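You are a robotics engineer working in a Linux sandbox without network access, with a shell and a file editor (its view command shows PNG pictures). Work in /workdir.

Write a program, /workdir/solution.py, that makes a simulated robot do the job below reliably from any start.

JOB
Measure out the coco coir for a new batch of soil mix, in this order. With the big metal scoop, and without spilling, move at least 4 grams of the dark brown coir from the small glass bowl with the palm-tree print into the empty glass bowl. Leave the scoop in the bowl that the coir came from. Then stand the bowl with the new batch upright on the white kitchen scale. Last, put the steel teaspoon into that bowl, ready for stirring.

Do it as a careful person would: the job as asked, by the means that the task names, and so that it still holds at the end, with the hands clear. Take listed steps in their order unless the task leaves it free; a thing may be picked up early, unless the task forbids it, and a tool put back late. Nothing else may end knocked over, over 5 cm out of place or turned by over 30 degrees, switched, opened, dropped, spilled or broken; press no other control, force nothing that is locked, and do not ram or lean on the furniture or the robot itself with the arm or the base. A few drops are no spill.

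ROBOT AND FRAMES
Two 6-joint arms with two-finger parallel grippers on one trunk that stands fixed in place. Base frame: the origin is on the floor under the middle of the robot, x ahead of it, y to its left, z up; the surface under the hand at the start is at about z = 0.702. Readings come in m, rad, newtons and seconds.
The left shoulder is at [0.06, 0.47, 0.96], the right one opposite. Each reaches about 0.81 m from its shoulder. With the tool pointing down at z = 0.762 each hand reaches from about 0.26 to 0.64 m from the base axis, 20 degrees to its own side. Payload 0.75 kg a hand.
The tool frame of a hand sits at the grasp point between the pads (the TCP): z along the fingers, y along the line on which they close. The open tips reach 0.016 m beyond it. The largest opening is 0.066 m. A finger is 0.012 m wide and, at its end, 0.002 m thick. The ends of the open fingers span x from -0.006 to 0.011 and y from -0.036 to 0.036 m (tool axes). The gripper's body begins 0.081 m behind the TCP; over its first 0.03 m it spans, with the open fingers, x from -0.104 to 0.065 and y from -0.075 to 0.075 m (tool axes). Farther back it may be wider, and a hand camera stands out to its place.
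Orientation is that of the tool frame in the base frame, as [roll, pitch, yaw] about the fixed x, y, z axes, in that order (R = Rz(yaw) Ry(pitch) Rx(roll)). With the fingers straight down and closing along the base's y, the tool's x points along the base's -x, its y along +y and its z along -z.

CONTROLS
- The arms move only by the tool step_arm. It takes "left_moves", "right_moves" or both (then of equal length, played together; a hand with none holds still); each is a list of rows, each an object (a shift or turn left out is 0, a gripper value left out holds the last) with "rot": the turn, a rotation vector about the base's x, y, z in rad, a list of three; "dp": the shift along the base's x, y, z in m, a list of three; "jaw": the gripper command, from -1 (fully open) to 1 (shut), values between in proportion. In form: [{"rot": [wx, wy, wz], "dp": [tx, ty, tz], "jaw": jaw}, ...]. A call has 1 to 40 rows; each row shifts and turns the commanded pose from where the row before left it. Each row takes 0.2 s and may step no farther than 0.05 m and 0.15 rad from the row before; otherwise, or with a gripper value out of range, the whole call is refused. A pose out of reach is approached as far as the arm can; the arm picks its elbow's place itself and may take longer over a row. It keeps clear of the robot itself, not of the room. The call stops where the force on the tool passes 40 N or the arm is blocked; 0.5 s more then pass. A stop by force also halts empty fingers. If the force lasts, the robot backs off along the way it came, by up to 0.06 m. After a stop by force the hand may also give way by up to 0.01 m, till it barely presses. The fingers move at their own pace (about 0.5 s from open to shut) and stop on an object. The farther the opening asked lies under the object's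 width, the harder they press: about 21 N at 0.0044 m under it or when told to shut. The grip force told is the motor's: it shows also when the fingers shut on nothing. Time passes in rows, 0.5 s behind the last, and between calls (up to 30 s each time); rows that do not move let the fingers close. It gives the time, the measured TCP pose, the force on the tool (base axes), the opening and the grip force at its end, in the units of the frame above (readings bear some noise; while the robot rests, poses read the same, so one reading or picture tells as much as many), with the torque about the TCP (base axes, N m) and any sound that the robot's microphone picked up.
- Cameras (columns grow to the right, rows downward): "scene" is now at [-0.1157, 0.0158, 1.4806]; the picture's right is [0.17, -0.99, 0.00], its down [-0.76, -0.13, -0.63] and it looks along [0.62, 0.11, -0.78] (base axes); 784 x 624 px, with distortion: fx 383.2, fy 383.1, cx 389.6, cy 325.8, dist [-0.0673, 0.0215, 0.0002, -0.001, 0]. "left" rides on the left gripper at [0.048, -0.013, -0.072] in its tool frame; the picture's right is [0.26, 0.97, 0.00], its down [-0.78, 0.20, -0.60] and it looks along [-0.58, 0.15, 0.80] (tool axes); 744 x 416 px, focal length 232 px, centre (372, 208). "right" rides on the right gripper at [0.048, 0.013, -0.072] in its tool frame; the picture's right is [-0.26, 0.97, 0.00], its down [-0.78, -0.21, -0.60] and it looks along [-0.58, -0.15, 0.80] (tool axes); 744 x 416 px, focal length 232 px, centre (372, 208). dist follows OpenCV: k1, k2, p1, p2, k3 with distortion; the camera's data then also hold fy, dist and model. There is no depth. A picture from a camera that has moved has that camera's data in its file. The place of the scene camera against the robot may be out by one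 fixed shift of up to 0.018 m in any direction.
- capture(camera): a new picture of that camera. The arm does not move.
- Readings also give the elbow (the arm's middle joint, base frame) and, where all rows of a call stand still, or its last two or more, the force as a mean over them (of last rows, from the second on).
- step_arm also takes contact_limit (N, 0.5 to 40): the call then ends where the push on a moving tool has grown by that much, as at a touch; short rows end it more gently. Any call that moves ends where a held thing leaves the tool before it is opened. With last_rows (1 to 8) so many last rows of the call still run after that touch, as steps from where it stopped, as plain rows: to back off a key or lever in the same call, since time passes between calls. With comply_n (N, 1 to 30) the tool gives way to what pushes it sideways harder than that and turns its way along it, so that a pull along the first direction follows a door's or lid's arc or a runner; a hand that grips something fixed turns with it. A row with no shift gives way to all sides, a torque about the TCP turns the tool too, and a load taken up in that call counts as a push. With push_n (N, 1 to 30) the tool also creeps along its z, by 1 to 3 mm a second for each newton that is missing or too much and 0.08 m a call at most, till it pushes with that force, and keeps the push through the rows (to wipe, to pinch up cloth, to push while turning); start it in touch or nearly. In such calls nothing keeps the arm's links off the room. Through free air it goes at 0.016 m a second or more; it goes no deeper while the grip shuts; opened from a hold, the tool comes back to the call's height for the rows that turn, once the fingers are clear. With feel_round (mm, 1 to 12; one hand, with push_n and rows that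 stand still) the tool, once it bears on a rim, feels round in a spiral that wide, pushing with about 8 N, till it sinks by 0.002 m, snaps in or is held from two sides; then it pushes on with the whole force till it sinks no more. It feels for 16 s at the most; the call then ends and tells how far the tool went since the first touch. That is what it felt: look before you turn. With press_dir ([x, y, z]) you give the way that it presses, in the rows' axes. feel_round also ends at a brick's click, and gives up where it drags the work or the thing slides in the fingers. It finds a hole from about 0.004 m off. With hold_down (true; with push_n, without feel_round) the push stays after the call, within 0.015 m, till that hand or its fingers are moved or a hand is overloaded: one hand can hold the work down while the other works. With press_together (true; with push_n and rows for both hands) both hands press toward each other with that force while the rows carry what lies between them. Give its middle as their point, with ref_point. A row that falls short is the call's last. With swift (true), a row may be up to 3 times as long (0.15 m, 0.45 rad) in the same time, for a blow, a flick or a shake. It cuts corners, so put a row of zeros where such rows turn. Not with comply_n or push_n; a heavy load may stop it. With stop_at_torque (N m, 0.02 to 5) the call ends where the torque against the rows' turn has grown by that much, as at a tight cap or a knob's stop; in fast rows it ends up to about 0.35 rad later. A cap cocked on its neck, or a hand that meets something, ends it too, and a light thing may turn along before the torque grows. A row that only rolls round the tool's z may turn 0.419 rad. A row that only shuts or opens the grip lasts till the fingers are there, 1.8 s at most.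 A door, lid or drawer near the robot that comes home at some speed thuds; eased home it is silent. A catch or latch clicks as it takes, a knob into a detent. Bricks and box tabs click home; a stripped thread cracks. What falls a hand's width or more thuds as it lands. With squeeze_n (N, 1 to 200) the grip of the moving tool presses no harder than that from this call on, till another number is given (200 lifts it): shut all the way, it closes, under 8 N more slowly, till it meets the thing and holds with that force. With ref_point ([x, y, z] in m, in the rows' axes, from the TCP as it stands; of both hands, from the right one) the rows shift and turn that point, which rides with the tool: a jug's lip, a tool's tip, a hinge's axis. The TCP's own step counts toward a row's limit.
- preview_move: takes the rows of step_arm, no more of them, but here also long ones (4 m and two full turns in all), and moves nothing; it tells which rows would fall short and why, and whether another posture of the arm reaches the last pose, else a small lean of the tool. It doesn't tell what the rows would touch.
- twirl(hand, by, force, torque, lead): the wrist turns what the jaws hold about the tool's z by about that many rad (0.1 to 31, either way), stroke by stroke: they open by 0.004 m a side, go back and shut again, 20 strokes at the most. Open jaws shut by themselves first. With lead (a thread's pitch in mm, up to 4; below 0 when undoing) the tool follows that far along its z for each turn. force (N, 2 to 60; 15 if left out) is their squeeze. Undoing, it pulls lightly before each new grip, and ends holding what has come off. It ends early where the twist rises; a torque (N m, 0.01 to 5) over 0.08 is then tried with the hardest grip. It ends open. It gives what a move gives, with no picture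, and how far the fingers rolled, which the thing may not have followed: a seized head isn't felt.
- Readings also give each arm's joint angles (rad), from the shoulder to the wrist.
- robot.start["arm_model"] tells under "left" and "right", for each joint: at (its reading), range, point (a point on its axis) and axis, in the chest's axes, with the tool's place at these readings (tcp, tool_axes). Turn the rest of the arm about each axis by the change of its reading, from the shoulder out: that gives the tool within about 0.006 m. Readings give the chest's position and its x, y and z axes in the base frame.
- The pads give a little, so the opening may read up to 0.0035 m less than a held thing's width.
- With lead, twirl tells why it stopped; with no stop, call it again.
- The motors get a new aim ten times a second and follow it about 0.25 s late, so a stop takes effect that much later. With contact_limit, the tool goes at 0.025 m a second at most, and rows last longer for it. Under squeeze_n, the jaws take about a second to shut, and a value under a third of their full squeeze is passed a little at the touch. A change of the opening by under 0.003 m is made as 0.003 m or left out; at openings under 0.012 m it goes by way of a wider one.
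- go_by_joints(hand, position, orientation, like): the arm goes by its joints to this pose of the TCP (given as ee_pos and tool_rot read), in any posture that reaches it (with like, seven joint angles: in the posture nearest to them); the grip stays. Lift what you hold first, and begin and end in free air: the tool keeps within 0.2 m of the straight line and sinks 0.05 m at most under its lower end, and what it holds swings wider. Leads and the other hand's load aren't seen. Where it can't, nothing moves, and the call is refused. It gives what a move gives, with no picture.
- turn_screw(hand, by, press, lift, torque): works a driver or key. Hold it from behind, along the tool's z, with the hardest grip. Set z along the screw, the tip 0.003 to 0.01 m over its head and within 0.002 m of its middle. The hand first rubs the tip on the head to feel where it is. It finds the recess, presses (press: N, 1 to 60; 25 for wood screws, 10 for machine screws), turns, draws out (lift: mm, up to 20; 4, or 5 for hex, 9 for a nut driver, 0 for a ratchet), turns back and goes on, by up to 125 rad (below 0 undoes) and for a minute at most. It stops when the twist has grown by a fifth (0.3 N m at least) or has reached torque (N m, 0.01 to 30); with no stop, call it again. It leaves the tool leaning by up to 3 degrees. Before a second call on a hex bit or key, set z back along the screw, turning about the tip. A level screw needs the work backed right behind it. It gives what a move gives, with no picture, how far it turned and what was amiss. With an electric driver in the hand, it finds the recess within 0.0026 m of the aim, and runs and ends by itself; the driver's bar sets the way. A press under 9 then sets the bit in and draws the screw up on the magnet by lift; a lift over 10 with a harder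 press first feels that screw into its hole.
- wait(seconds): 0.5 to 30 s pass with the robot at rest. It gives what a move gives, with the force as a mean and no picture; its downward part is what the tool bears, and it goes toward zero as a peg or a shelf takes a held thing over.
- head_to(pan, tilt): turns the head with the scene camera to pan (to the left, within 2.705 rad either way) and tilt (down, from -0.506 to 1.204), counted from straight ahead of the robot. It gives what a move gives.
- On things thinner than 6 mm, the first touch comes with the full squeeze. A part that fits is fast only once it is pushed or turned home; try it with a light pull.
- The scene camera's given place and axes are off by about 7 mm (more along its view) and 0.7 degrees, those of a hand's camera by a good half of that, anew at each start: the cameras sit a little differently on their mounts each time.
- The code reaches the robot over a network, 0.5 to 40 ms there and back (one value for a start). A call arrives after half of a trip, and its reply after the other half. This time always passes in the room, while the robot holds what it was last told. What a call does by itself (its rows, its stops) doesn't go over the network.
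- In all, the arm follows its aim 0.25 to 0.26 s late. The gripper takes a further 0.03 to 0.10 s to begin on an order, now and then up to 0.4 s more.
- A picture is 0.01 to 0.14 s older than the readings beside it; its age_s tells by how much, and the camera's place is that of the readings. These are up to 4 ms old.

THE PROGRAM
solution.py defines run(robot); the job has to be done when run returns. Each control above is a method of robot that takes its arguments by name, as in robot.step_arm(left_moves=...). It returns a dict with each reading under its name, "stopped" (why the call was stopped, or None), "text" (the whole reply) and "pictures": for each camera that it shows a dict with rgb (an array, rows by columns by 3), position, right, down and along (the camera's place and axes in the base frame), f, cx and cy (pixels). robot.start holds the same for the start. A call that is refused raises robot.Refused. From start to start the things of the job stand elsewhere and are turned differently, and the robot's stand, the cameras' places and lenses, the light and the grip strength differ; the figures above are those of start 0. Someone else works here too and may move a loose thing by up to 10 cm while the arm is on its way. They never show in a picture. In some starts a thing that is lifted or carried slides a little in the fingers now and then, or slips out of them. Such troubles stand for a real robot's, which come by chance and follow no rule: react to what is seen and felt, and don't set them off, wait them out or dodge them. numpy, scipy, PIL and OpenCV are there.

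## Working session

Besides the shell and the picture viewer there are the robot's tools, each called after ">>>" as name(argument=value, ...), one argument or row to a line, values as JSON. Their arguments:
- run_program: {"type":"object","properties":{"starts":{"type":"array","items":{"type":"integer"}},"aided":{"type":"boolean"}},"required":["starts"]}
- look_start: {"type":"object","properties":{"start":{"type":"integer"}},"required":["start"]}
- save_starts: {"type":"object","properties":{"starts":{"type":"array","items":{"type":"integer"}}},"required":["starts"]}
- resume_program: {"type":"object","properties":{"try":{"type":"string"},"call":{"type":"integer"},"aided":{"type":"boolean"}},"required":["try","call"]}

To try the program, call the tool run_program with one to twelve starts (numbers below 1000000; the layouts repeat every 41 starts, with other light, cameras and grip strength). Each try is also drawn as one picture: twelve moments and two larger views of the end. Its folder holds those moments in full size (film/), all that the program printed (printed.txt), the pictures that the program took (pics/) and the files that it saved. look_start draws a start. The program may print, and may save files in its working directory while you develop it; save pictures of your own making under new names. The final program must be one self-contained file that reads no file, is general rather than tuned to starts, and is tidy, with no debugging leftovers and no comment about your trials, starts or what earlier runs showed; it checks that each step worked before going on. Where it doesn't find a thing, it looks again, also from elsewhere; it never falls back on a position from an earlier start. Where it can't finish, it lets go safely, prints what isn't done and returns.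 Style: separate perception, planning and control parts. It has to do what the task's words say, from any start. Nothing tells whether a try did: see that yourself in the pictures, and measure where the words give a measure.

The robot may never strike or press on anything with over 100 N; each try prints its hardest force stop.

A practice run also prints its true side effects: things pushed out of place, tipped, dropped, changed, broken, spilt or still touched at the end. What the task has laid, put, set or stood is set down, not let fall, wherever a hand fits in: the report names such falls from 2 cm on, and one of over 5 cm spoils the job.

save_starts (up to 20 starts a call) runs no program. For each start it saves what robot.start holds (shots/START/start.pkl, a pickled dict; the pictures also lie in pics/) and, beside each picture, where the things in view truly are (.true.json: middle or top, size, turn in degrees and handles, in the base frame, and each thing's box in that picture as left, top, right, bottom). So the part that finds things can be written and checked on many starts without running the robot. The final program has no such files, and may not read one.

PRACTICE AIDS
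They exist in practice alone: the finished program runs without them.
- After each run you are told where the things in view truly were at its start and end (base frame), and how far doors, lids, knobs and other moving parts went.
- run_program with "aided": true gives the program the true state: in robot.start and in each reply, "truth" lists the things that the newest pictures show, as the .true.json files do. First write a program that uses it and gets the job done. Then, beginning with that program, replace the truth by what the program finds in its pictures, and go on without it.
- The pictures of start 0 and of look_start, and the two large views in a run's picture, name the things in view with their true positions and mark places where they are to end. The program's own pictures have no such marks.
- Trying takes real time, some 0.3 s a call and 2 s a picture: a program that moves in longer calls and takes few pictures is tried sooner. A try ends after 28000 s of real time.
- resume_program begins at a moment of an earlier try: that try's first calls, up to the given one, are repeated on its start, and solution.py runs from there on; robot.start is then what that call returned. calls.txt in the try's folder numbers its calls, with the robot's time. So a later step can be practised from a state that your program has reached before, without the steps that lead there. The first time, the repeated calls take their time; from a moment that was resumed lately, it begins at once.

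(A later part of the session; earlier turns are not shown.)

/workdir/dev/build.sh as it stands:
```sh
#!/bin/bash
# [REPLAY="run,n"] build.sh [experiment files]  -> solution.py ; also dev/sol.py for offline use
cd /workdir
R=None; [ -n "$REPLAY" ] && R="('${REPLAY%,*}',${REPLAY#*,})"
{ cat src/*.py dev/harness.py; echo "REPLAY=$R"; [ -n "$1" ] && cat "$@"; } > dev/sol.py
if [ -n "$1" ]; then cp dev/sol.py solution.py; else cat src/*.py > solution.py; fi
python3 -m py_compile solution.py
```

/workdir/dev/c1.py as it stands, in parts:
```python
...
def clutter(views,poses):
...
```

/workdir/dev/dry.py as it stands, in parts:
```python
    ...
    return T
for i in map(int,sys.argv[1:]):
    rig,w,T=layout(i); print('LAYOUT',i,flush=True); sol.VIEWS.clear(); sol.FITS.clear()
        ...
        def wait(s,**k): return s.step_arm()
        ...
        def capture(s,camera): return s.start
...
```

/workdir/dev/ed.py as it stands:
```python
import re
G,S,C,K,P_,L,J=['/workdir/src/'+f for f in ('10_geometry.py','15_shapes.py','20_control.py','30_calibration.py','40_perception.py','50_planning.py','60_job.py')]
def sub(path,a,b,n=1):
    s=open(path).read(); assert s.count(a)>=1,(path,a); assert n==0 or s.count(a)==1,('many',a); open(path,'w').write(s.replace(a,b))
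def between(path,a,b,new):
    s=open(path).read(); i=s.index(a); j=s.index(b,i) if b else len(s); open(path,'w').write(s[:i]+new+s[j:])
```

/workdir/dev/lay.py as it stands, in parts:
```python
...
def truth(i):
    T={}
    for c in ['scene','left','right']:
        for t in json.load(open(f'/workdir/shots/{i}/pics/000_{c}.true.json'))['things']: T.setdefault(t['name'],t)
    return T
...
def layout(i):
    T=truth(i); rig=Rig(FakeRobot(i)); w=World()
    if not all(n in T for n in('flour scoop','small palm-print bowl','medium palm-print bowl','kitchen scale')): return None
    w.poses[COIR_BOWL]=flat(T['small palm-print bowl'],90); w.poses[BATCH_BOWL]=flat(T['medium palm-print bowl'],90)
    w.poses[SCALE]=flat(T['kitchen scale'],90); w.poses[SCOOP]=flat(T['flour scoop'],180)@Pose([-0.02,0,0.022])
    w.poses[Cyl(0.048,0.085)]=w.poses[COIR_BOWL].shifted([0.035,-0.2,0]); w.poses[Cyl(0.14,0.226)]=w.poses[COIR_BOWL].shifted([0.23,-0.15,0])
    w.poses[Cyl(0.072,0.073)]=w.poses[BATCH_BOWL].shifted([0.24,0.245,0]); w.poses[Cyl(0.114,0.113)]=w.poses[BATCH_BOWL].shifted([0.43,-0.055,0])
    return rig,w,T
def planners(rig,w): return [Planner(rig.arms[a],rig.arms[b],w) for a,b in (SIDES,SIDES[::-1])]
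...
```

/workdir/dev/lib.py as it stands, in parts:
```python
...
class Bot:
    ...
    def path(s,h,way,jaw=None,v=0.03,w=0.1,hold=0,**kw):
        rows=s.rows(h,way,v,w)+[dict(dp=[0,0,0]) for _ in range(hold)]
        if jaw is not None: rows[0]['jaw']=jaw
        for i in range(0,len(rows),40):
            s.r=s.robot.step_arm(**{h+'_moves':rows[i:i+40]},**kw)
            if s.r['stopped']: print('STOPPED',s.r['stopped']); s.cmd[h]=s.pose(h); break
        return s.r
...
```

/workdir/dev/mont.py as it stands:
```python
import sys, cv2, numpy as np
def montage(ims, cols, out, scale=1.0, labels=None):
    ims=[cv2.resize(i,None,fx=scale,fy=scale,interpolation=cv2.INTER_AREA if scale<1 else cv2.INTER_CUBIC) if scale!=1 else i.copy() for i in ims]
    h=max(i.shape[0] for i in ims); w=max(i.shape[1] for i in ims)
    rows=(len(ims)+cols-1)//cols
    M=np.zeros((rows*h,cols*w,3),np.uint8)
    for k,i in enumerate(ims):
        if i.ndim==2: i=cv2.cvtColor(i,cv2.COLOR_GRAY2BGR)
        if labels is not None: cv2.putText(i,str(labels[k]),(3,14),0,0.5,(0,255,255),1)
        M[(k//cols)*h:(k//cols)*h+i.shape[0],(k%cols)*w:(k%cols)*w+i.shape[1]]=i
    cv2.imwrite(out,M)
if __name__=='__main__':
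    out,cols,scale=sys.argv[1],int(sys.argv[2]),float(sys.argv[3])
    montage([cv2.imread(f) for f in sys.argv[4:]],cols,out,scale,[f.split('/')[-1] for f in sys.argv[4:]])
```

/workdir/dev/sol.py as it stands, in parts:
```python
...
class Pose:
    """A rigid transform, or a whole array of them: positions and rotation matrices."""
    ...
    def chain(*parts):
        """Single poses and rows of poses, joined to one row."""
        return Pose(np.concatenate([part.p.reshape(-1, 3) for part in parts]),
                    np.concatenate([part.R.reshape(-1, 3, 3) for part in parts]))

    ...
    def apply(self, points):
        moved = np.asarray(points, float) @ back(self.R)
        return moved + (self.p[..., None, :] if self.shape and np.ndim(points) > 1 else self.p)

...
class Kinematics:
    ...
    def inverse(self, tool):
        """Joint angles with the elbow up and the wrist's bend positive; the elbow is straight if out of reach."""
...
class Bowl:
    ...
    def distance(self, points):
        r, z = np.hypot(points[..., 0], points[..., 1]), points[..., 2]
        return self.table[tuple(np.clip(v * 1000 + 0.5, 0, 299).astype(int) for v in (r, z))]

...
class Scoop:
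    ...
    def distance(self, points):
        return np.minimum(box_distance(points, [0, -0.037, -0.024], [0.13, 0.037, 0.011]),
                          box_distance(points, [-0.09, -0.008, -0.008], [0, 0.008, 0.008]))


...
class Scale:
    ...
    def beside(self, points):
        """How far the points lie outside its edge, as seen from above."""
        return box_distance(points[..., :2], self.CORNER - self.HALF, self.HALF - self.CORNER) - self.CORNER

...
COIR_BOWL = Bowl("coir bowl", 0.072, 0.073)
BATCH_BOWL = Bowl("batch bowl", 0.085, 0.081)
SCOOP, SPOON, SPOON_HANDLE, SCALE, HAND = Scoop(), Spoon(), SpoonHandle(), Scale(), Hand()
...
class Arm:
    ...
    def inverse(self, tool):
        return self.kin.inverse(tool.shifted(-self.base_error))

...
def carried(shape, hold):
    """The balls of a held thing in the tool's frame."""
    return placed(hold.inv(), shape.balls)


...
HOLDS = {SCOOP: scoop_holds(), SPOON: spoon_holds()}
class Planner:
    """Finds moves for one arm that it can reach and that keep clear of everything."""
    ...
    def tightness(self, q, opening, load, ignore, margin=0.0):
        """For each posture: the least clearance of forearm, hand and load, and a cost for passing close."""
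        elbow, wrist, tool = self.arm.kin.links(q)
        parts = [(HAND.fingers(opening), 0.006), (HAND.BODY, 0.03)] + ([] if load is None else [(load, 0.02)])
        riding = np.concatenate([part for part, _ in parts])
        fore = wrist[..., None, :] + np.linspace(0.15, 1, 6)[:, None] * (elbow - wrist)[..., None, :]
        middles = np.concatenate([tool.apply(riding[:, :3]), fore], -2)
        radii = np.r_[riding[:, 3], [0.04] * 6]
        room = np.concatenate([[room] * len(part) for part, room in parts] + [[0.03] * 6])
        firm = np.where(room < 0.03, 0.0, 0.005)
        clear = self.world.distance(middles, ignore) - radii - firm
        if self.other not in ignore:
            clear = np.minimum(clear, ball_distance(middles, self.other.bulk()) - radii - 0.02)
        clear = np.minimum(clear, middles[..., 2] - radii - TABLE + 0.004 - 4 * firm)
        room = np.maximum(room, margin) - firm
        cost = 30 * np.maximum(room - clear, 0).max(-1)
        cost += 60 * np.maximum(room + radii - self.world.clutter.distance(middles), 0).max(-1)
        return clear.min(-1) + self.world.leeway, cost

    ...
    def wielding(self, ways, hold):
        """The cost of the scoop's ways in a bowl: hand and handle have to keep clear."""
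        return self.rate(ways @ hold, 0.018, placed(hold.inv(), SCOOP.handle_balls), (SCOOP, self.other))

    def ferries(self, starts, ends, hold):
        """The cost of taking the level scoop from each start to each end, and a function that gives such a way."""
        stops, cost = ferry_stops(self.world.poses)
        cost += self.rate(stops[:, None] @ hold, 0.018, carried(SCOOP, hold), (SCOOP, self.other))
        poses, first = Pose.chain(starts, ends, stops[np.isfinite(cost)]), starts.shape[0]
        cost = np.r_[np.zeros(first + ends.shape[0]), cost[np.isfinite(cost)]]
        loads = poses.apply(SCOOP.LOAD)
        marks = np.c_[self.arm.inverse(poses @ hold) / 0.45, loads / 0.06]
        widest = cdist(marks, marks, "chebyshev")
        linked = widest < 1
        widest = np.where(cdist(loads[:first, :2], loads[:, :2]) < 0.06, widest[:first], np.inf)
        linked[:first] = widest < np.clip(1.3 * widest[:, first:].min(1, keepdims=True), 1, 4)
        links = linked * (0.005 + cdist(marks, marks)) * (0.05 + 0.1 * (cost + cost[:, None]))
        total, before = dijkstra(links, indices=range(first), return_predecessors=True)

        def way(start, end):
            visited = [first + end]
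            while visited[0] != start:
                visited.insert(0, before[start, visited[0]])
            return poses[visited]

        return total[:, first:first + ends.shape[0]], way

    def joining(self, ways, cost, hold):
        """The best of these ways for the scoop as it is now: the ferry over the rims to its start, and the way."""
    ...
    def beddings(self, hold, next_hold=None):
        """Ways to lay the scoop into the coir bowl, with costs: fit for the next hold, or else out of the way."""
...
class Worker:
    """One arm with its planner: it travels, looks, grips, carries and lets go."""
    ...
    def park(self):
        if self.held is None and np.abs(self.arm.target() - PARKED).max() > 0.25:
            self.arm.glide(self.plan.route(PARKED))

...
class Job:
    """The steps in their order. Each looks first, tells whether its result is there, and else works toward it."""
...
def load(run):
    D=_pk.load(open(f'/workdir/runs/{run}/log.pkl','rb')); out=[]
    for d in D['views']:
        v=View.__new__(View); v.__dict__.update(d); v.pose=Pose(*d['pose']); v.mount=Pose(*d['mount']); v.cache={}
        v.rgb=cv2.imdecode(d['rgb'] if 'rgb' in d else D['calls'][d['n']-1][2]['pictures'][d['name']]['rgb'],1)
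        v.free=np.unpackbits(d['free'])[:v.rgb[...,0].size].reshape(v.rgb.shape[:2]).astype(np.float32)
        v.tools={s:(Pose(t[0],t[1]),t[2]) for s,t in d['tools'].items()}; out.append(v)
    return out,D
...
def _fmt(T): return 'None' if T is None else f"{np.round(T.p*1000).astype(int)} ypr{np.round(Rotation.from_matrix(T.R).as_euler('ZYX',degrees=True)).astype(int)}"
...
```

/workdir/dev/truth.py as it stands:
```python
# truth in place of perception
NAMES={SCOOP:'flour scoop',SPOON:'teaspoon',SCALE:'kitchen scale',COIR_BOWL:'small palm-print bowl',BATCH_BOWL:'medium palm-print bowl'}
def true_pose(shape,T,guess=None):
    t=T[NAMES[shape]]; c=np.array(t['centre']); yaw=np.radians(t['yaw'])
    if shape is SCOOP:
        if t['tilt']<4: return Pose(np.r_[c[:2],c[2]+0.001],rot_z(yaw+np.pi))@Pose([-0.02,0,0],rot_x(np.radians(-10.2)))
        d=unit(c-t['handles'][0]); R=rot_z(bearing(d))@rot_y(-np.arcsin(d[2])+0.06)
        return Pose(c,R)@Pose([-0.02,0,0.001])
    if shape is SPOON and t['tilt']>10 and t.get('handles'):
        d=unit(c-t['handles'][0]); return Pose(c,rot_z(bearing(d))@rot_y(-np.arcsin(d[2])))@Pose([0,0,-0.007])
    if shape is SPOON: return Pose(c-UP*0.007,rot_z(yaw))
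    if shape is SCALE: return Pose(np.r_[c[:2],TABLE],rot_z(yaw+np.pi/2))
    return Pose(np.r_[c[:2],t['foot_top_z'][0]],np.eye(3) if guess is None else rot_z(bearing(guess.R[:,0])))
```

```bash
cd /workdir/dev; export OMP_NUM_THREADS=1 OPENBLAS_NUM_THREADS=1; python3 dry.py 10 2>&1 | grep -v "^   held" | cut -c1-200 | sed -n '/add_spoon/,$p' | head -40; grep -n "def holds_tip" -A12 ../src/40_perception.py; grep -n "def layout" -A3 lay.py; python3 -c "
from lay import *
print(truth(10).get('teaspoon'))"
```

```text
[233 v72 t270] add_spoon
[233 v72 t270] inspect teaspoon
[240 v75 t278] take teaspoon
[240 v75 t278] grasp teaspoon
   -> left open 0.01 planned [-15   0  20] ypr[180  36 180] err [ 0.83  -1.759  0.466]
RISE [0.   0.   0.11]
[250 v77 t289] check_hold batch bowl
[261 v81 t306] check_hold batch bowl
[274 v85 t328] release
[276 v85 t330] add_spoon
[276 v85 t330] inspect teaspoon
[284 v88 t332] take teaspoon
   TROUBLE 284 the teaspoon can't be picked up where it lies
T: 284 the teaspoon can't be picked up where it lies
Setback: the teaspoon can't be picked up where it lies.
[284 v88 t332] add_spoon
[284 v88 t332] inspect teaspoon
[291 v91 t334] take teaspoon
   TROUBLE 291 the teaspoon can't be picked up where it lies
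T: 291 the teaspoon can't be picked up where it lies
Setback: the teaspoon can't be picked up where it lies.
[291 v91 t334] add_spoon
[291 v91 t334] inspect teaspoon
[298 v94 t335] take teaspoon
   TROUBLE 298 the teaspoon can't be picked up where it lies
T: 298 the teaspoon can't be picked up where it lies
Setback: the teaspoon can't be picked up where it lies.
[298 v94 t335] add_spoon
[298 v94 t335] inspect teaspoon
[305 v97 t337] take teaspoon
[305 v97 t337] grasp teaspoon
   -> left open 0.01 planned [-40  -1  21] ypr[177  27 174] err [1.44  5.626 5.052]
RISE [0.   0.   0.11]
[315 v99 t346] check_hold batch bowl
[326 v103 t361] check_hold batch bowl
[341 v107 t390] release
[343 v107 t391] add_spoon
[343 v107 t391] inspect teaspoon
peak MB 432 cpu 53
ok
287:def holds_tip(bowl, place, shape, pose):
288-    """Whether a utensil's working end lies down in a bowl, and its middle on the wall."""
289-    tip, middle = (place.inv() @ pose).apply([shape.TIP, shape.MIDDLE])
290-    return np.hypot(*tip[:2]) < 0.9 * bowl.radius and tip[2] < 0.6 * bowl.height and middle[2] > 0.35 * bowl.height
291-
292-
293-def leaning_in(bowl, place, shape, guess, views):
294-    """Where the views show a utensil that leans in a bowl, or None."""
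295-    look, stances, reach = LEANING[shape]
296-    starts = candidates(look, views, square(place.p, reach), stances.shifted(UP * (place.p[2] - TABLE)), 6) + [guess]
297-    return best_fit(look, starts, views, LOOSE, partial(holds_tip, bowl, place, shape))
298-
299-
16:def layout(i):
17-    T=truth(i); rig=Rig(FakeRobot(i)); w=World()
18-    if not all(n in T for n in('flour scoop','small palm-print bowl','medium palm-print bowl','kitchen scale')): return None
19-    w.poses[COIR_BOWL]=flat(T['small palm-print bowl'],90); w.poses[BATCH_BOWL]=flat(T['medium palm-print bowl'],90)
{'name': 'teaspoon', 'centre': [0.497, -0.021, 0.709], 'size': [0.14, 0.029, 0.014], 'yaw': -36.0, 'tilt': 0, 'foot_top_z': [0.702, 0.716], 'handles': [[0.481, -0.01, 0.709]], 'box': [312, 277, 334, 315]}
```

```bash
cd /workdir/dev; export OMP_NUM_THREADS=1 OPENBLAS_NUM_THREADS=1; sed 's/^for i in map/_ht=sol.holds_tip\ndef ht(b,p,s,T):\n    print("HT",s.name,(p.inv()@T).apply([s.TIP,s.MIDDLE]).ravel(),p.p); return _ht(b,p,s,T)\nsol.holds_tip=ht\nfor i in map/' dry.py > dry2.py; (python3 dry2.py 10 2>&1 | grep "HT\|release" | head -8) & (python3 dry2.py 8 2>&1 | grep "HT" > /tmp/8.txt); wait; cat /tmp/8.txt
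```

```text
[165 v52 t206] release
HT scoop [-0.003  0.041  0.036  0.018 -0.045  0.106] [ 0.417 -0.225  0.702]
[220 v68 t264] release
HT teaspoon [ 0.272 -0.205  0.022  0.215 -0.164  0.02 ] [0.289 0.139 0.699]
[274 v85 t328] release
HT teaspoon [-0.007 -0.026  0.01  -0.005  0.044  0.008] [0.289 0.139 0.699]
HT teaspoon [-0.007 -0.026  0.009 -0.004  0.044  0.008] [0.289 0.139 0.699]
HT teaspoon [-0.007 -0.026  0.01  -0.004  0.044  0.009] [0.289 0.139 0.699]
HT scoop [ 0.003  0.042  0.026  0.001 -0.046  0.095] [ 0.407 -0.162  0.702]
HT teaspoon [ 0.276 -0.207  0.02   0.211 -0.18   0.018] [0.279 0.201 0.701]
HT teaspoon [-0.013 -0.014  0.009  0.015  0.033  0.053] [0.279 0.201 0.701]
```

```bash
cd /workdir; python3 - <<'E'
import sys; sys.path.insert(0,'dev')
from ed import *
sub(L,"""        poses, first = Pose.chain(starts, ends, stops[np.isfinite(cost)]), starts.shape[0]
        cost = np.r_[np.zeros(first + ends.shape[0]), cost[np.isfinite(cost)]]
""","""        given, first = Pose.chain(starts, ends), starts.shape[0]
        poses = Pose.chain(given, stops[np.isfinite(cost)])
        cost = np.r_[np.minimum(self.wielding(given[:, None], hold), 10), cost[np.isfinite(cost)]]
""")
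sub(L,"""        cost += 60 * np.maximum(room + radii - self.world.clutter.distance(middles), 0).max(-1)
""","""        beside = self.world.clutter.distance(middles) - radii
        cost += 60 * np.maximum(room - beside, 0).max(-1) + 150 * np.maximum(-beside.min(-1), 0)
""")
E
dev/build.sh dev/truth.py dev/trace.py; cd dev; cat > y5.py <<'E'
from lay import *
import sol
D=pickle.load(open('/tmp/y4.pkl','rb')); rig,w,T=layout(8); park(rig)
w.poses={s:Pose(*D['poses'][s.name]) for s in (SCOOP,SPOON,SCALE,COIR_BOWL,BATCH_BOWL)}; w.clutter.clearance=D['clear']
s=planners(rig,w)[0]; s.arm.offsets=D['offsets']; s.arm.base_error=D['base']; hold=Pose(*D['hold'])
ways,cost=s.beddings(hold); print(cost.round(1))
r=s.joining(ways,cost,hold)
for T in list(r[0])+list(r[1]):
    q=s.arm.inverse(T@hold); cl,co=s.tightness(q,0.018,carried(SCOOP,hold),(SCOOP,s.other))
    print(sol._fmt(T),T.apply(SCOOP.LOAD),q.round(2),round(float(cl),3),round(float(co),2))
E
python3 y5.py
```

```text
[ inf  inf  inf  inf  inf  inf  inf  inf  inf  inf  inf  inf  inf  inf  inf  inf  inf  5.8  9.9 11.5 14.8  inf  inf  inf  inf  inf  inf  inf  inf  inf  inf  inf  2.6  2.   1.6  1.8  2.1  2.5  inf
  inf  2.2  2.5  5.7  9.  15.  24.1  inf  inf]
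[320 -99 829] ypr[92  0 -2] [0.316 0.006 0.825] [ 0.56  0.57  2.21  1.91  1.   -2.74] 0.017 0.23
[ 343 -146  882] ypr[90  0  0] [ 0.343 -0.041  0.877] [ 0.41  0.38  2.26  1.69  1.01 -2.53] 0.073 0.0
[ 365 -188  882] ypr[90  0  0] [ 0.365 -0.083  0.877] [ 0.26  0.39  2.23  1.55  1.08 -2.5 ] 0.078 0.0
[ 361 -222  872] ypr[75 14  0] [ 0.387 -0.125  0.842] [ 0.28  0.17  2.41  1.57  0.74 -2.33] 0.049 0.0
[ 359 -254  859] ypr[60 22  0] [ 0.406 -0.172  0.815] [ 0.34  0.05  2.53  1.64  0.48 -2.17] 0.044 0.0
[ 359 -254  859] ypr[60 22  0] [ 0.406 -0.172  0.815] [ 0.34  0.05  2.53  1.64  0.48 -2.17] 0.044 0.0
[ 359 -254  859] ypr[60 22  0] [ 0.406 -0.172  0.815] [ 0.34  0.05  2.53  1.64  0.48 -2.17] 0.044 0.0
[ 359 -254  859] ypr[60 22  0] [ 0.406 -0.172  0.815] [ 0.34  0.05  2.53  1.64  0.48 -2.17] 0.044 0.0
[ 365 -242  871] ypr[60 39  0] [ 0.405 -0.174  0.801] [ 0.47  0.02  2.31  0.58  0.49 -1.  ] 0.042 0.0
[ 375 -225  877] ypr[60 55  0] [ 0.404 -0.177  0.788] [ 0.59  0.13  2.03  0.13  0.83 -0.49] 0.038 0.0
[ 375 -225  852] ypr[60 55  0] [ 0.404 -0.177  0.763] [ 0.59  0.18  2.06  0.14  0.75 -0.5 ] 0.022 0.0
[ 375 -225  827] ypr[60 55  0] [ 0.404 -0.177  0.738] [ 0.59  0.24  2.08  0.16  0.67 -0.52] 0.004 0.48
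[ 376 -225  815] ypr[60 45  0] [ 0.411 -0.164  0.737] [ 0.54  0.23  2.22  0.46  0.43 -0.86] 0.004 0.48
[ 377 -223  804] ypr[60 37  0] [ 0.417 -0.153  0.737] [ 0.5   0.26  2.31  1.07  0.3  -1.49] 0.005 0.45
[ 378 -222  802] ypr[60 31  0] [ 0.421 -0.146  0.744] [ 0.47  0.28  2.36  1.62  0.33 -2.07] 0.008 0.35
[ 377 -223  803] ypr[60 29  0] [ 0.421 -0.146  0.747] [ 0.46  0.29  2.39  1.77  0.36 -2.23] 0.007 0.38
```

```bash
cd /workdir; cat > dev/diffs.py <<'E'
import sys,cv2,glob,numpy as np; sys.path.insert(0,'/workdir/dev')
from mont import montage
ims=[];lab=[]
for d in sys.argv[1:]:
    a=sorted(glob.glob(d+'/pics/*scene.png'),key=lambda f:int(f.split('/')[-1].split('_')[0]))
    A=cv2.imread([f for f in a if int(f.split('/')[-1].split('_')[0])>30][0]); B=cv2.imread(a[-1])
    g=lambda x:cv2.cvtColor(x,cv2.COLOR_BGR2GRAY)
    ims.append(np.dstack([g(A),g(A),g(B)])[230:440,200:660]); lab.append(d.split('start')[1])
montage(ims,4,'/workdir/view/a.png',1,lab)
E
python3 dev/diffs.py runs/039_* runs/040_* runs/047_*
```

```text
(no output)
```

View /workdir/view/a.png

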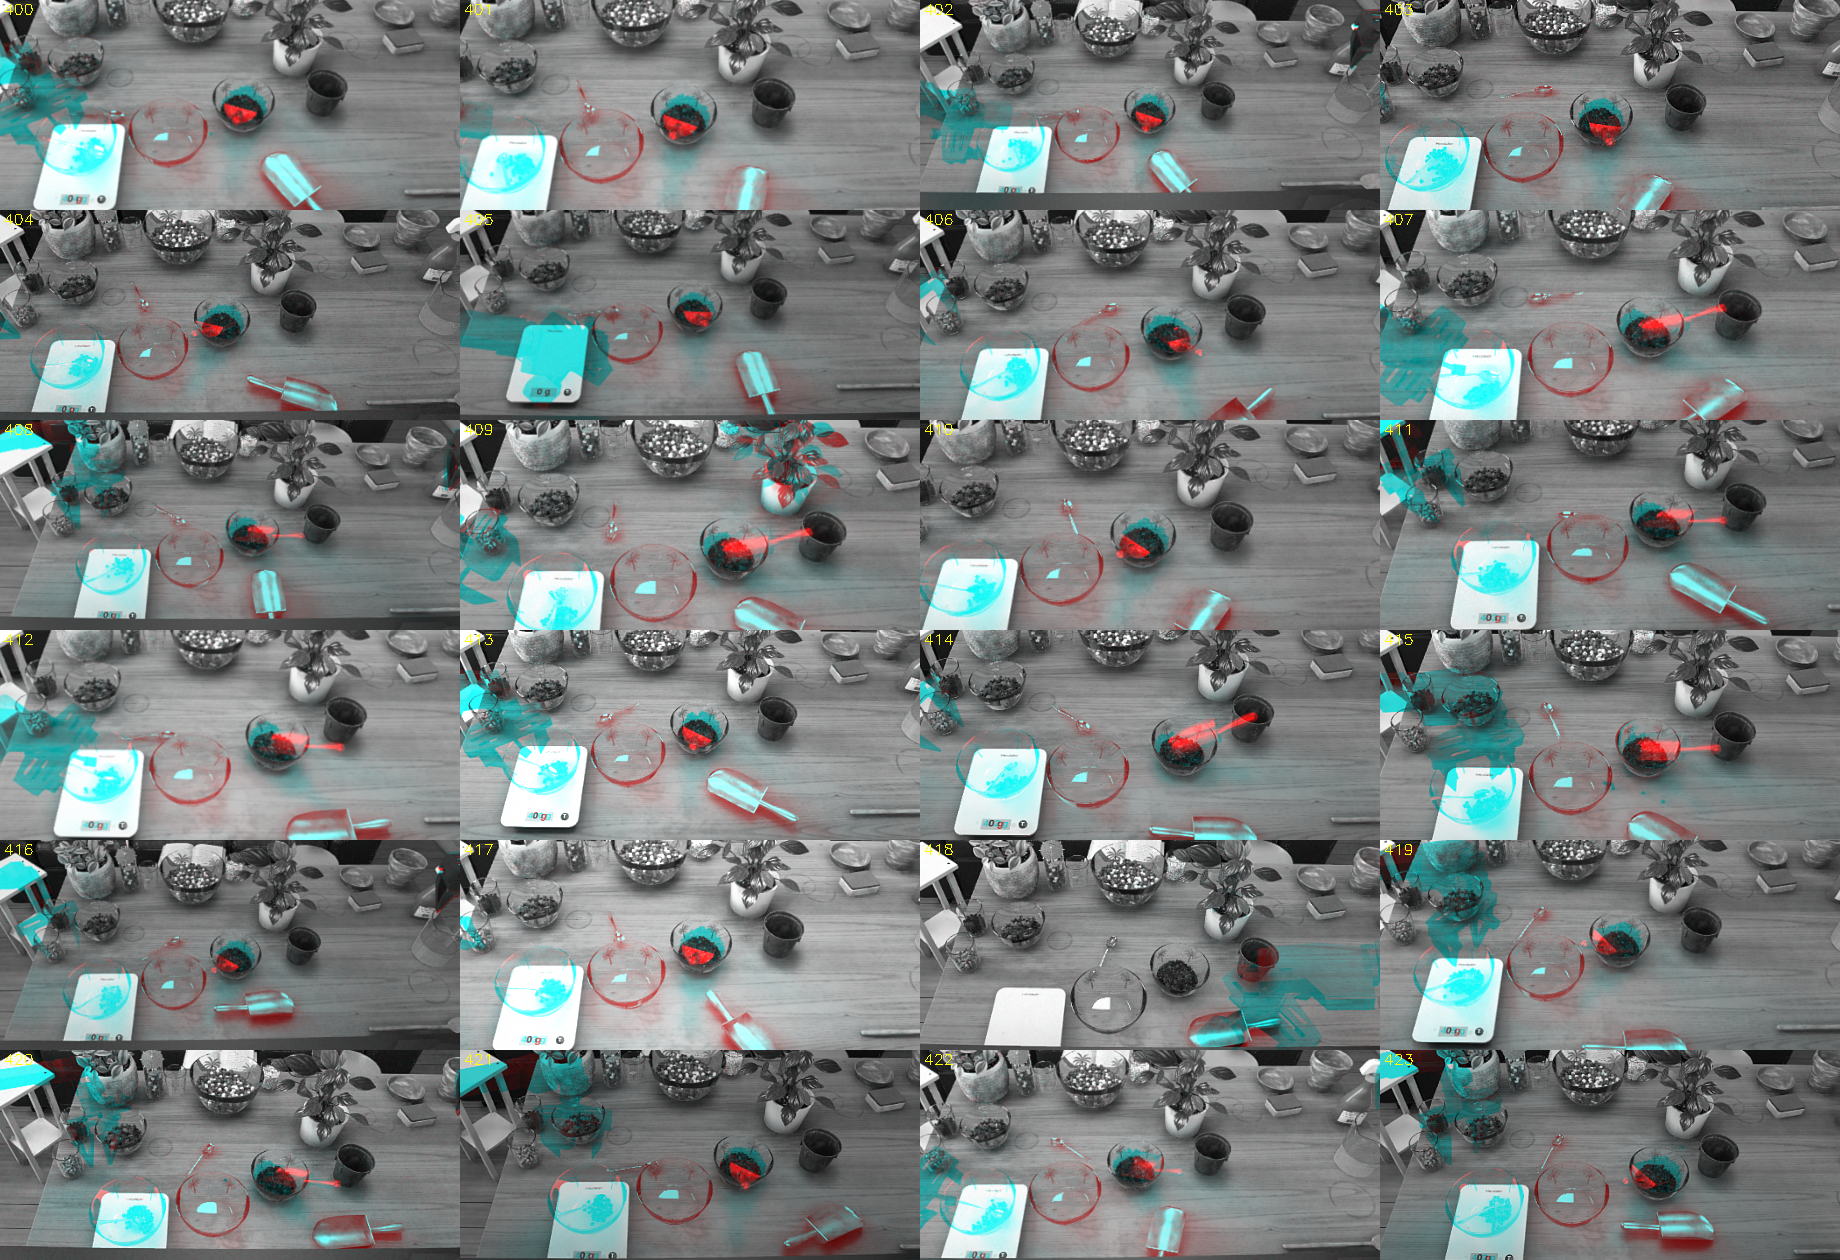

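```bash
cd /workdir; python3 - <<'E'
import sys,cv2,glob; sys.path.insert(0,'dev')
from mont import montage
fs=sorted(glob.glob('runs/*_start409/pics/*scene.png'))
fs=[f for f in fs if 50<int(f.split('/')[-1][:3])][:24]
montage([cv2.imread(f)[210:450,360:640] for f in fs],6,'view/a.png',1.1,[f.split('/')[-1][:3] for f in fs])
E
cat runs/*_start409/printed.txt
```

```text
(no output)
```

View /workdir/view/a.png

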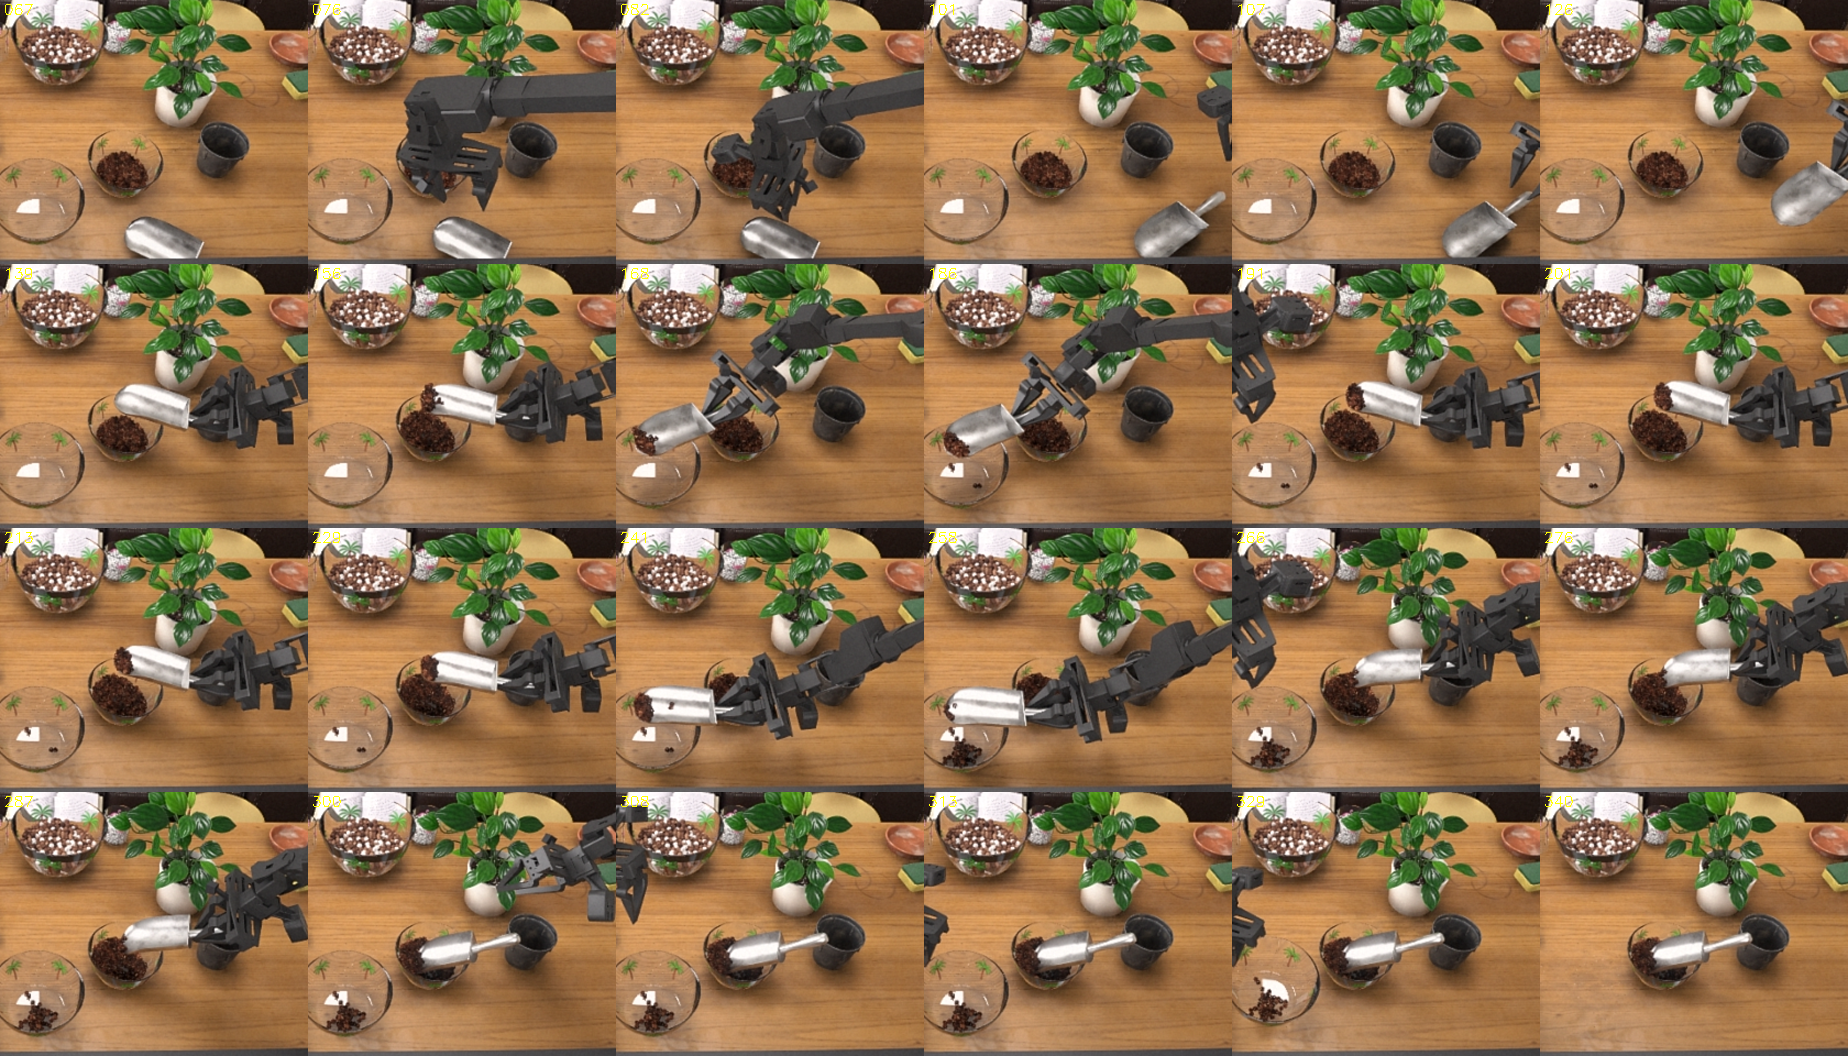

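```bash
cd /workdir; cat > dev/fresh.py <<'E'
# start the whole program afresh from a resumed moment
_run2=run
def run(robot):
    r=dict(robot.wait(seconds=0.5)); pics={}
    for c in ('scene','left','right'): pics.update(robot.capture(camera=c)['pictures'])
    base=_pk.load(open('/workdir/shots/8/start.pkl','rb')); base.pop('truth',None); base.update(r); base['pictures']=pics
    class W:
        start=base; Refused=robot.Refused
        def __getattr__(s,n): return getattr(robot,n)
    _run2(W())
E
dev/build.sh dev/truth.py dev/trace.py dev/fresh.py
```

```text
(no output)
```

>>> resume_program(
  try="047_start418",
  call=81,
)

```text
start 418: the program ran to its end; ended at 1002 s after 435 calls; force stops 0; side effects: none; picture: runs/049_start418/film.png
truly, at the start (base frame, m): flour scoop middle [0.27, -0.291, 0.723], turned -81.0 degrees; small palm-print bowl middle [0.41, -0.17, 0.738], turned -90.0 degrees; medium palm-print bowl middle [0.32, 0.0, 0.742], turned -90.0 degrees; kitchen scale pan top [0.288, 0.19, 0.72], turned -90.0 degrees; teaspoon middle [0.493, 0.012, 0.709], turned -23.0 degrees; small nursery pot middle [0.445, -0.37, 0.744], turned -90.0 degrees; potted climbing plant middle [0.64, -0.32, 0.815], turned -90.0 degrees; kitchen scale tare button middle [0.184, 0.135, 0.721], slid to -0.0 (shut 0.0, open 0.002); kitchen scale middle [0.27, 0.19, 0.711], turned -90.0 degrees
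truly, at the end (base frame, m): flour scoop middle [0.378, -0.212, 0.79], turned -121.0 degrees; small palm-print bowl middle [0.41, -0.17, 0.738], turned -90.0 degrees; medium palm-print bowl middle [0.286, 0.19, 0.76], turned -88.0 degrees; kitchen scale pan top [0.288, 0.19, 0.72], turned -90.0 degrees; teaspoon middle [0.281, 0.202, 0.76], turned -38.0 degrees; small nursery pot middle [0.445, -0.37, 0.744], turned -90.0 degrees; plain glass tumbler middle [0.465, 0.375, 0.745], turned -20.0 degrees; wooden spoon middle [0.2, -0.65, 0.71], turned -90.0 degrees; measuring jug middle [0.45, -0.8, 0.774], turned -70.0 degrees; palm-print tumbler middle [0.59, 0.385, 0.745], turned 0.0 degrees; potted climbing plant middle [0.64, -0.32, 0.815], turned -90.0 degrees
truly, parts that move: kitchen scale tare button slides from 0 (shut) to 2 (open) mm: -0 at the start, -0 to -0 on the way, -0 at the end; plant mister bottle trigger turns from 0 (shut) to 20 (open) degrees: -0 at the start, -0 to -0 on the way, -0 at the end
g=4.7 g=6.7 T: 353 the left arm stopped: stopped in row 9 (left hand): the held thing lef
Setback: the left arm stopped: stopped in row 9 (left hand): the held thing left the tool; the commanded pose is now the measured one.
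T: 374 the left arm stopped: stopped in row 13 (left hand): the held thing le
Setback: the left arm stopped: stopped in row 13 (left hand): the held thing left the tool; the commanded pose is now the measured one.
```

```bash
cd /workdir; cut -c1-200 runs/049_start418/out.txt | sed -n 1,42p; grep -v "^   #" runs/049_start418/out.txt | cut -c1-200 | sed -n '/add_spoon/,$p'; python3 - <<'E'
import sys,cv2,glob; sys.path.insert(0,'dev')
from mont import montage
fs=sorted(glob.glob('runs/049_start418/pics/*scene.png'))[1:9]
montage([cv2.imread(f)[250:490,380:680] for f in fs],4,'view/a.png',1.2,[f.split('/')[-1][:3] for f in fs])
E
```

```text
[0 v0 t163] survey
   #0 find scale v0-16 [271 191 702] ypr[0 0 0] ev 0.61/611 other 0.34/713  1.7s
   #1 find batch bowl v0-16 [320   0 702] ypr[0 0 0] ev 0.53/615 other 0.12/792  1.4s
   #2 find coir bowl v0-16 [ 410 -170  702] ypr[0 0 0] ev 0.39/852 other 0.35/868  1.3s
   #3 find scoop v0-16 [ 166 -325  725] ypr[ 71   0 -10] ev 0.63/277 other 0.25/500  6.9s
   #4 find teaspoon v0-16 [494  12 702] ypr[-22   0   0] ev - other 0.26/882  3.1s
[54 v17 t251] fill
[54 v17 t251] inspect scoop
   #5 locate scoop v17-19 [ 164 -325  726] ypr[ 70   0 -10] ev 0.65/98 other 0.40/69 moved [-1  0  1] 0deg 0.5s
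[61 v20 t282] take scoop
[61 v20 t282] grasp scoop
   #6 locate scoop v20-21 [ 167 -324  726] ypr[ 70   0 -11] ev 0.52/97 other 0.34/79 moved [2 1 0] 1deg 0.4s
   -> right open 0.0012 planned [ 30 -46   8] ypr[   0    0 -131] err [-0.066  1.257 -1.29 ]
[73 v22 t312] release
[75 v22 t315] fill
[75 v22 t315] inspect scoop
   #7 locate scoop v22-24 [ 281 -528  726] ypr[76  0 10] ev 0.60/385 other 0.24/372 moved [-3 -2  2] 10deg 0.6s
[83 v25 t327] take scoop
[83 v25 t327] grasp scoop
   #8 locate scoop v25-26 [ 280 -529  725] ypr[76  0  9] ev 0.50/218 other 0.23/220 moved [ 0 -1 -1] 1deg 0.5s
   -> right open 0.0162 planned [-14   0   0] ypr[172  29 163] err [-0.52  -2.767  3.446]
[95 v27 t350] move_load
[95 v27 t350] check_hold coir bowl
   #9 in_hand scoop v27-30 [ 285 -530  848] ypr[76  2  8] ev 0.52/235 other 0.08/193 moved [ 0  1 -1] 2deg 0.5s
   held scoop open 0.0162 F [ 7. -4. -7.] hold [-16  -3   3] ypr[172  30 162] 
   #10 locate coir bowl v27-30 [ 410 -170  701] ypr[0 0 0] ev 0.46/305 other 0.13/230 moved [0 0 0] 0deg 0.2s
[106 v31 t376] check_hold coir bowl
   #11 in_hand scoop v31-34 [ 355 -260  827] ypr[64 -5  3] ev 0.52/312 other 0.14/286 moved [-1  3  0] 7deg 0.7s
   held scoop open 0.016 F [-2. -0.  2.] hold [-19  -2   1] ypr[170  35 164] 
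   #12 locate coir bowl v31-34 [ 410 -170  702] ypr[0 0 0] ev 0.50/166 other 0.13/180 moved [0 0 1] 0deg 0.2s
[121 v35 t412] check_hold batch bowl
   #13 in_hand scoop v35-38 [ 357 -260  831] ypr[62 -7  4] ev 0.46/255 other 0.15/302 moved [-2  3 -2] 6deg 0.6s
   held scoop open 0.016 F [ 5.  1. -9.] hold [-20  -4   1] ypr[170  39 169] 
   #14 locate batch bowl v35-38 [320   1 701] ypr[0 0 0] ev 0.50/270 other 0.07/206 moved [0 0 0] 0deg 0.2s
[132 v39 t433] check_hold batch bowl
   #15 in_hand scoop v39-42 [ 325 -103  828] ypr[89 -8  0] ev 0.48/302 other 0.11/353 moved [ 2 -1 -2] 3deg 0.6s
   held scoop open 0.016 F [-2. -1.  3.] hold [-18  -2   1] ypr[171  42 169] 
   #16 locate batch bowl v39-42 [321   1 702] ypr[0 0 0] ev 0.53/199 other 0.14/178 moved [1 0 0] 0deg 0.2s
[148 v43 t472] check_hold batch bowl
   #17 in_hand scoop v43-46 [ 322 -104  828] ypr[91 -1  0] ev 0.48/303 other 0.14/341 moved [ 3  3 -4] 9deg 0.6s
   held scoop open 0.0146 F [-2. -1.  2.] hold [-21   1  -1] ypr[167  51 165] 
[159 v47 t495] fill
[336 v103 t825] add_spoon
[336 v103 t825] inspect teaspoon
[343 v106 t838] take teaspoon
[343 v106 t838] grasp teaspoon
   -> left open 0.0056 planned [-13   0  20] ypr[180  27 180] err [-1.084 -1.385  1.504]
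STOPPED 353 stopped in row 9 (left hand): the held thing left the tool; the commanded pose is now the measured one
   TROUBLE 353 the left arm stopped: stopped in row 9 (left hand): the held thing left the tool; the commanded pose is now the measured one
[356 v108 t856] add_spoon
[356 v108 t856] inspect teaspoon
[364 v111 t868] take teaspoon
[364 v111 t868] grasp teaspoon
   -> left open 0.0048 planned [-13   0  20] ypr[180  27 180] err [ 1.857 -2.881  2.179]
STOPPED 374 stopped in row 13 (left hand): the held thing left the tool; the commanded pose is now the measured one
   TROUBLE 374 the left arm stopped: stopped in row 13 (left hand): the held thing left the tool; the commanded pose is now the measured one
[375 v113 t889] add_spoon
[375 v113 t889] inspect teaspoon
[384 v116 t910] take teaspoon
[384 v116 t910] grasp teaspoon
   -> left open 0.0054 planned [-11   0  19] ypr[180  15 180] err [-0.089 -0.236  0.904]
[395 v118 t932] check_hold batch bowl
   held teaspoon open 0.0054 F [ 4. -4. -4.] hold [-11   0  20] ypr[ 180   15 -180] 
[407 v122 t962] check_hold batch bowl
   held teaspoon open 0.0052 F [ 4. -4. -4.] hold [-11   0  20] ypr[ 180   15 -180] 
[420 v126 t987] release
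[422 v126 t989] add_spoon
[422 v126 t989] inspect teaspoon
peak MB 420 cpu 92
```

View /workdir/view/a.png

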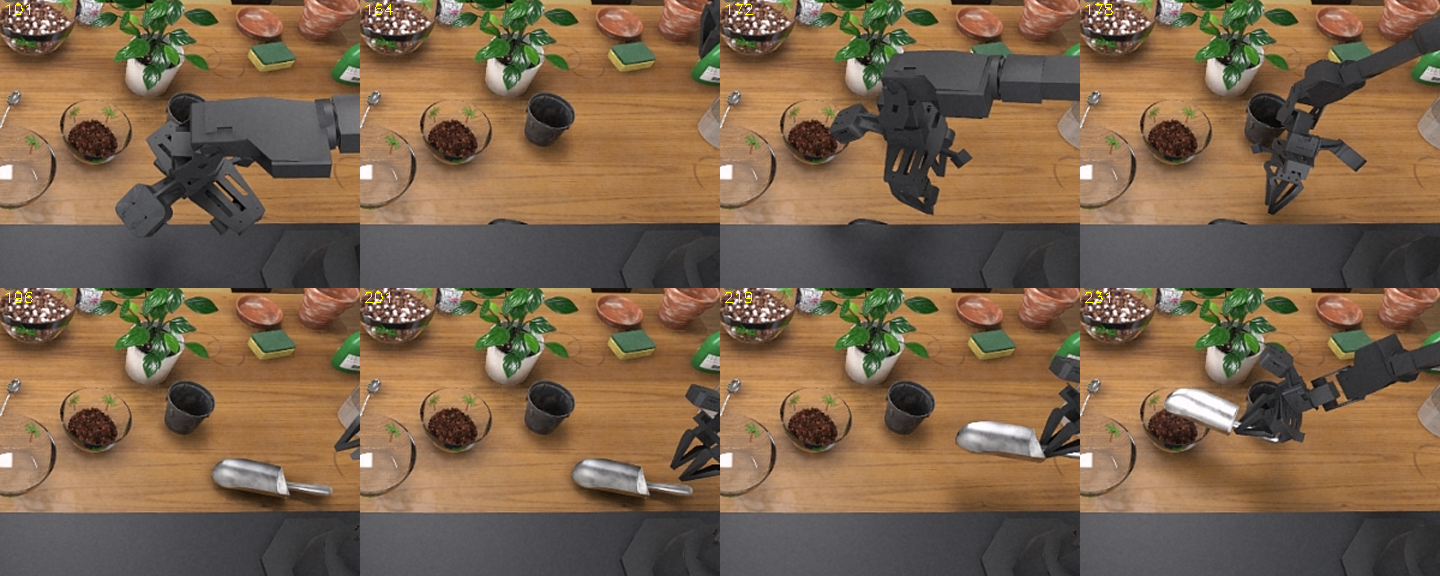

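```bash
cd /workdir; cat > dev/endhold.py <<'E'
# first pick of the scoop only by the handle's end; stop once it is held by the neck
_pk0=Planner.picking; FIRST=[True]
def _picking(s,shape):
    a,c=_pk0(s,shape)
    if shape is SCOOP and FIRST[0]: c=np.where(HOLDS[SCOOP][0].p[:,0]<-0.05,c,np.inf)
    return a,c
Planner.picking=_picking
_rel=Worker.release
def _release(s):
    FIRST[0]=False; _rel(s)
Worker.release=_release
def _stop(s): print('held by the neck'); raise KeyboardInterrupt
Job.move_load=_stop
_run3=run
def run(robot):
    try: _run3(robot)
    except KeyboardInterrupt: pass
E
dev/build.sh dev/truth.py dev/trace.py dev/endhold.py
```

```text
(no output)
```

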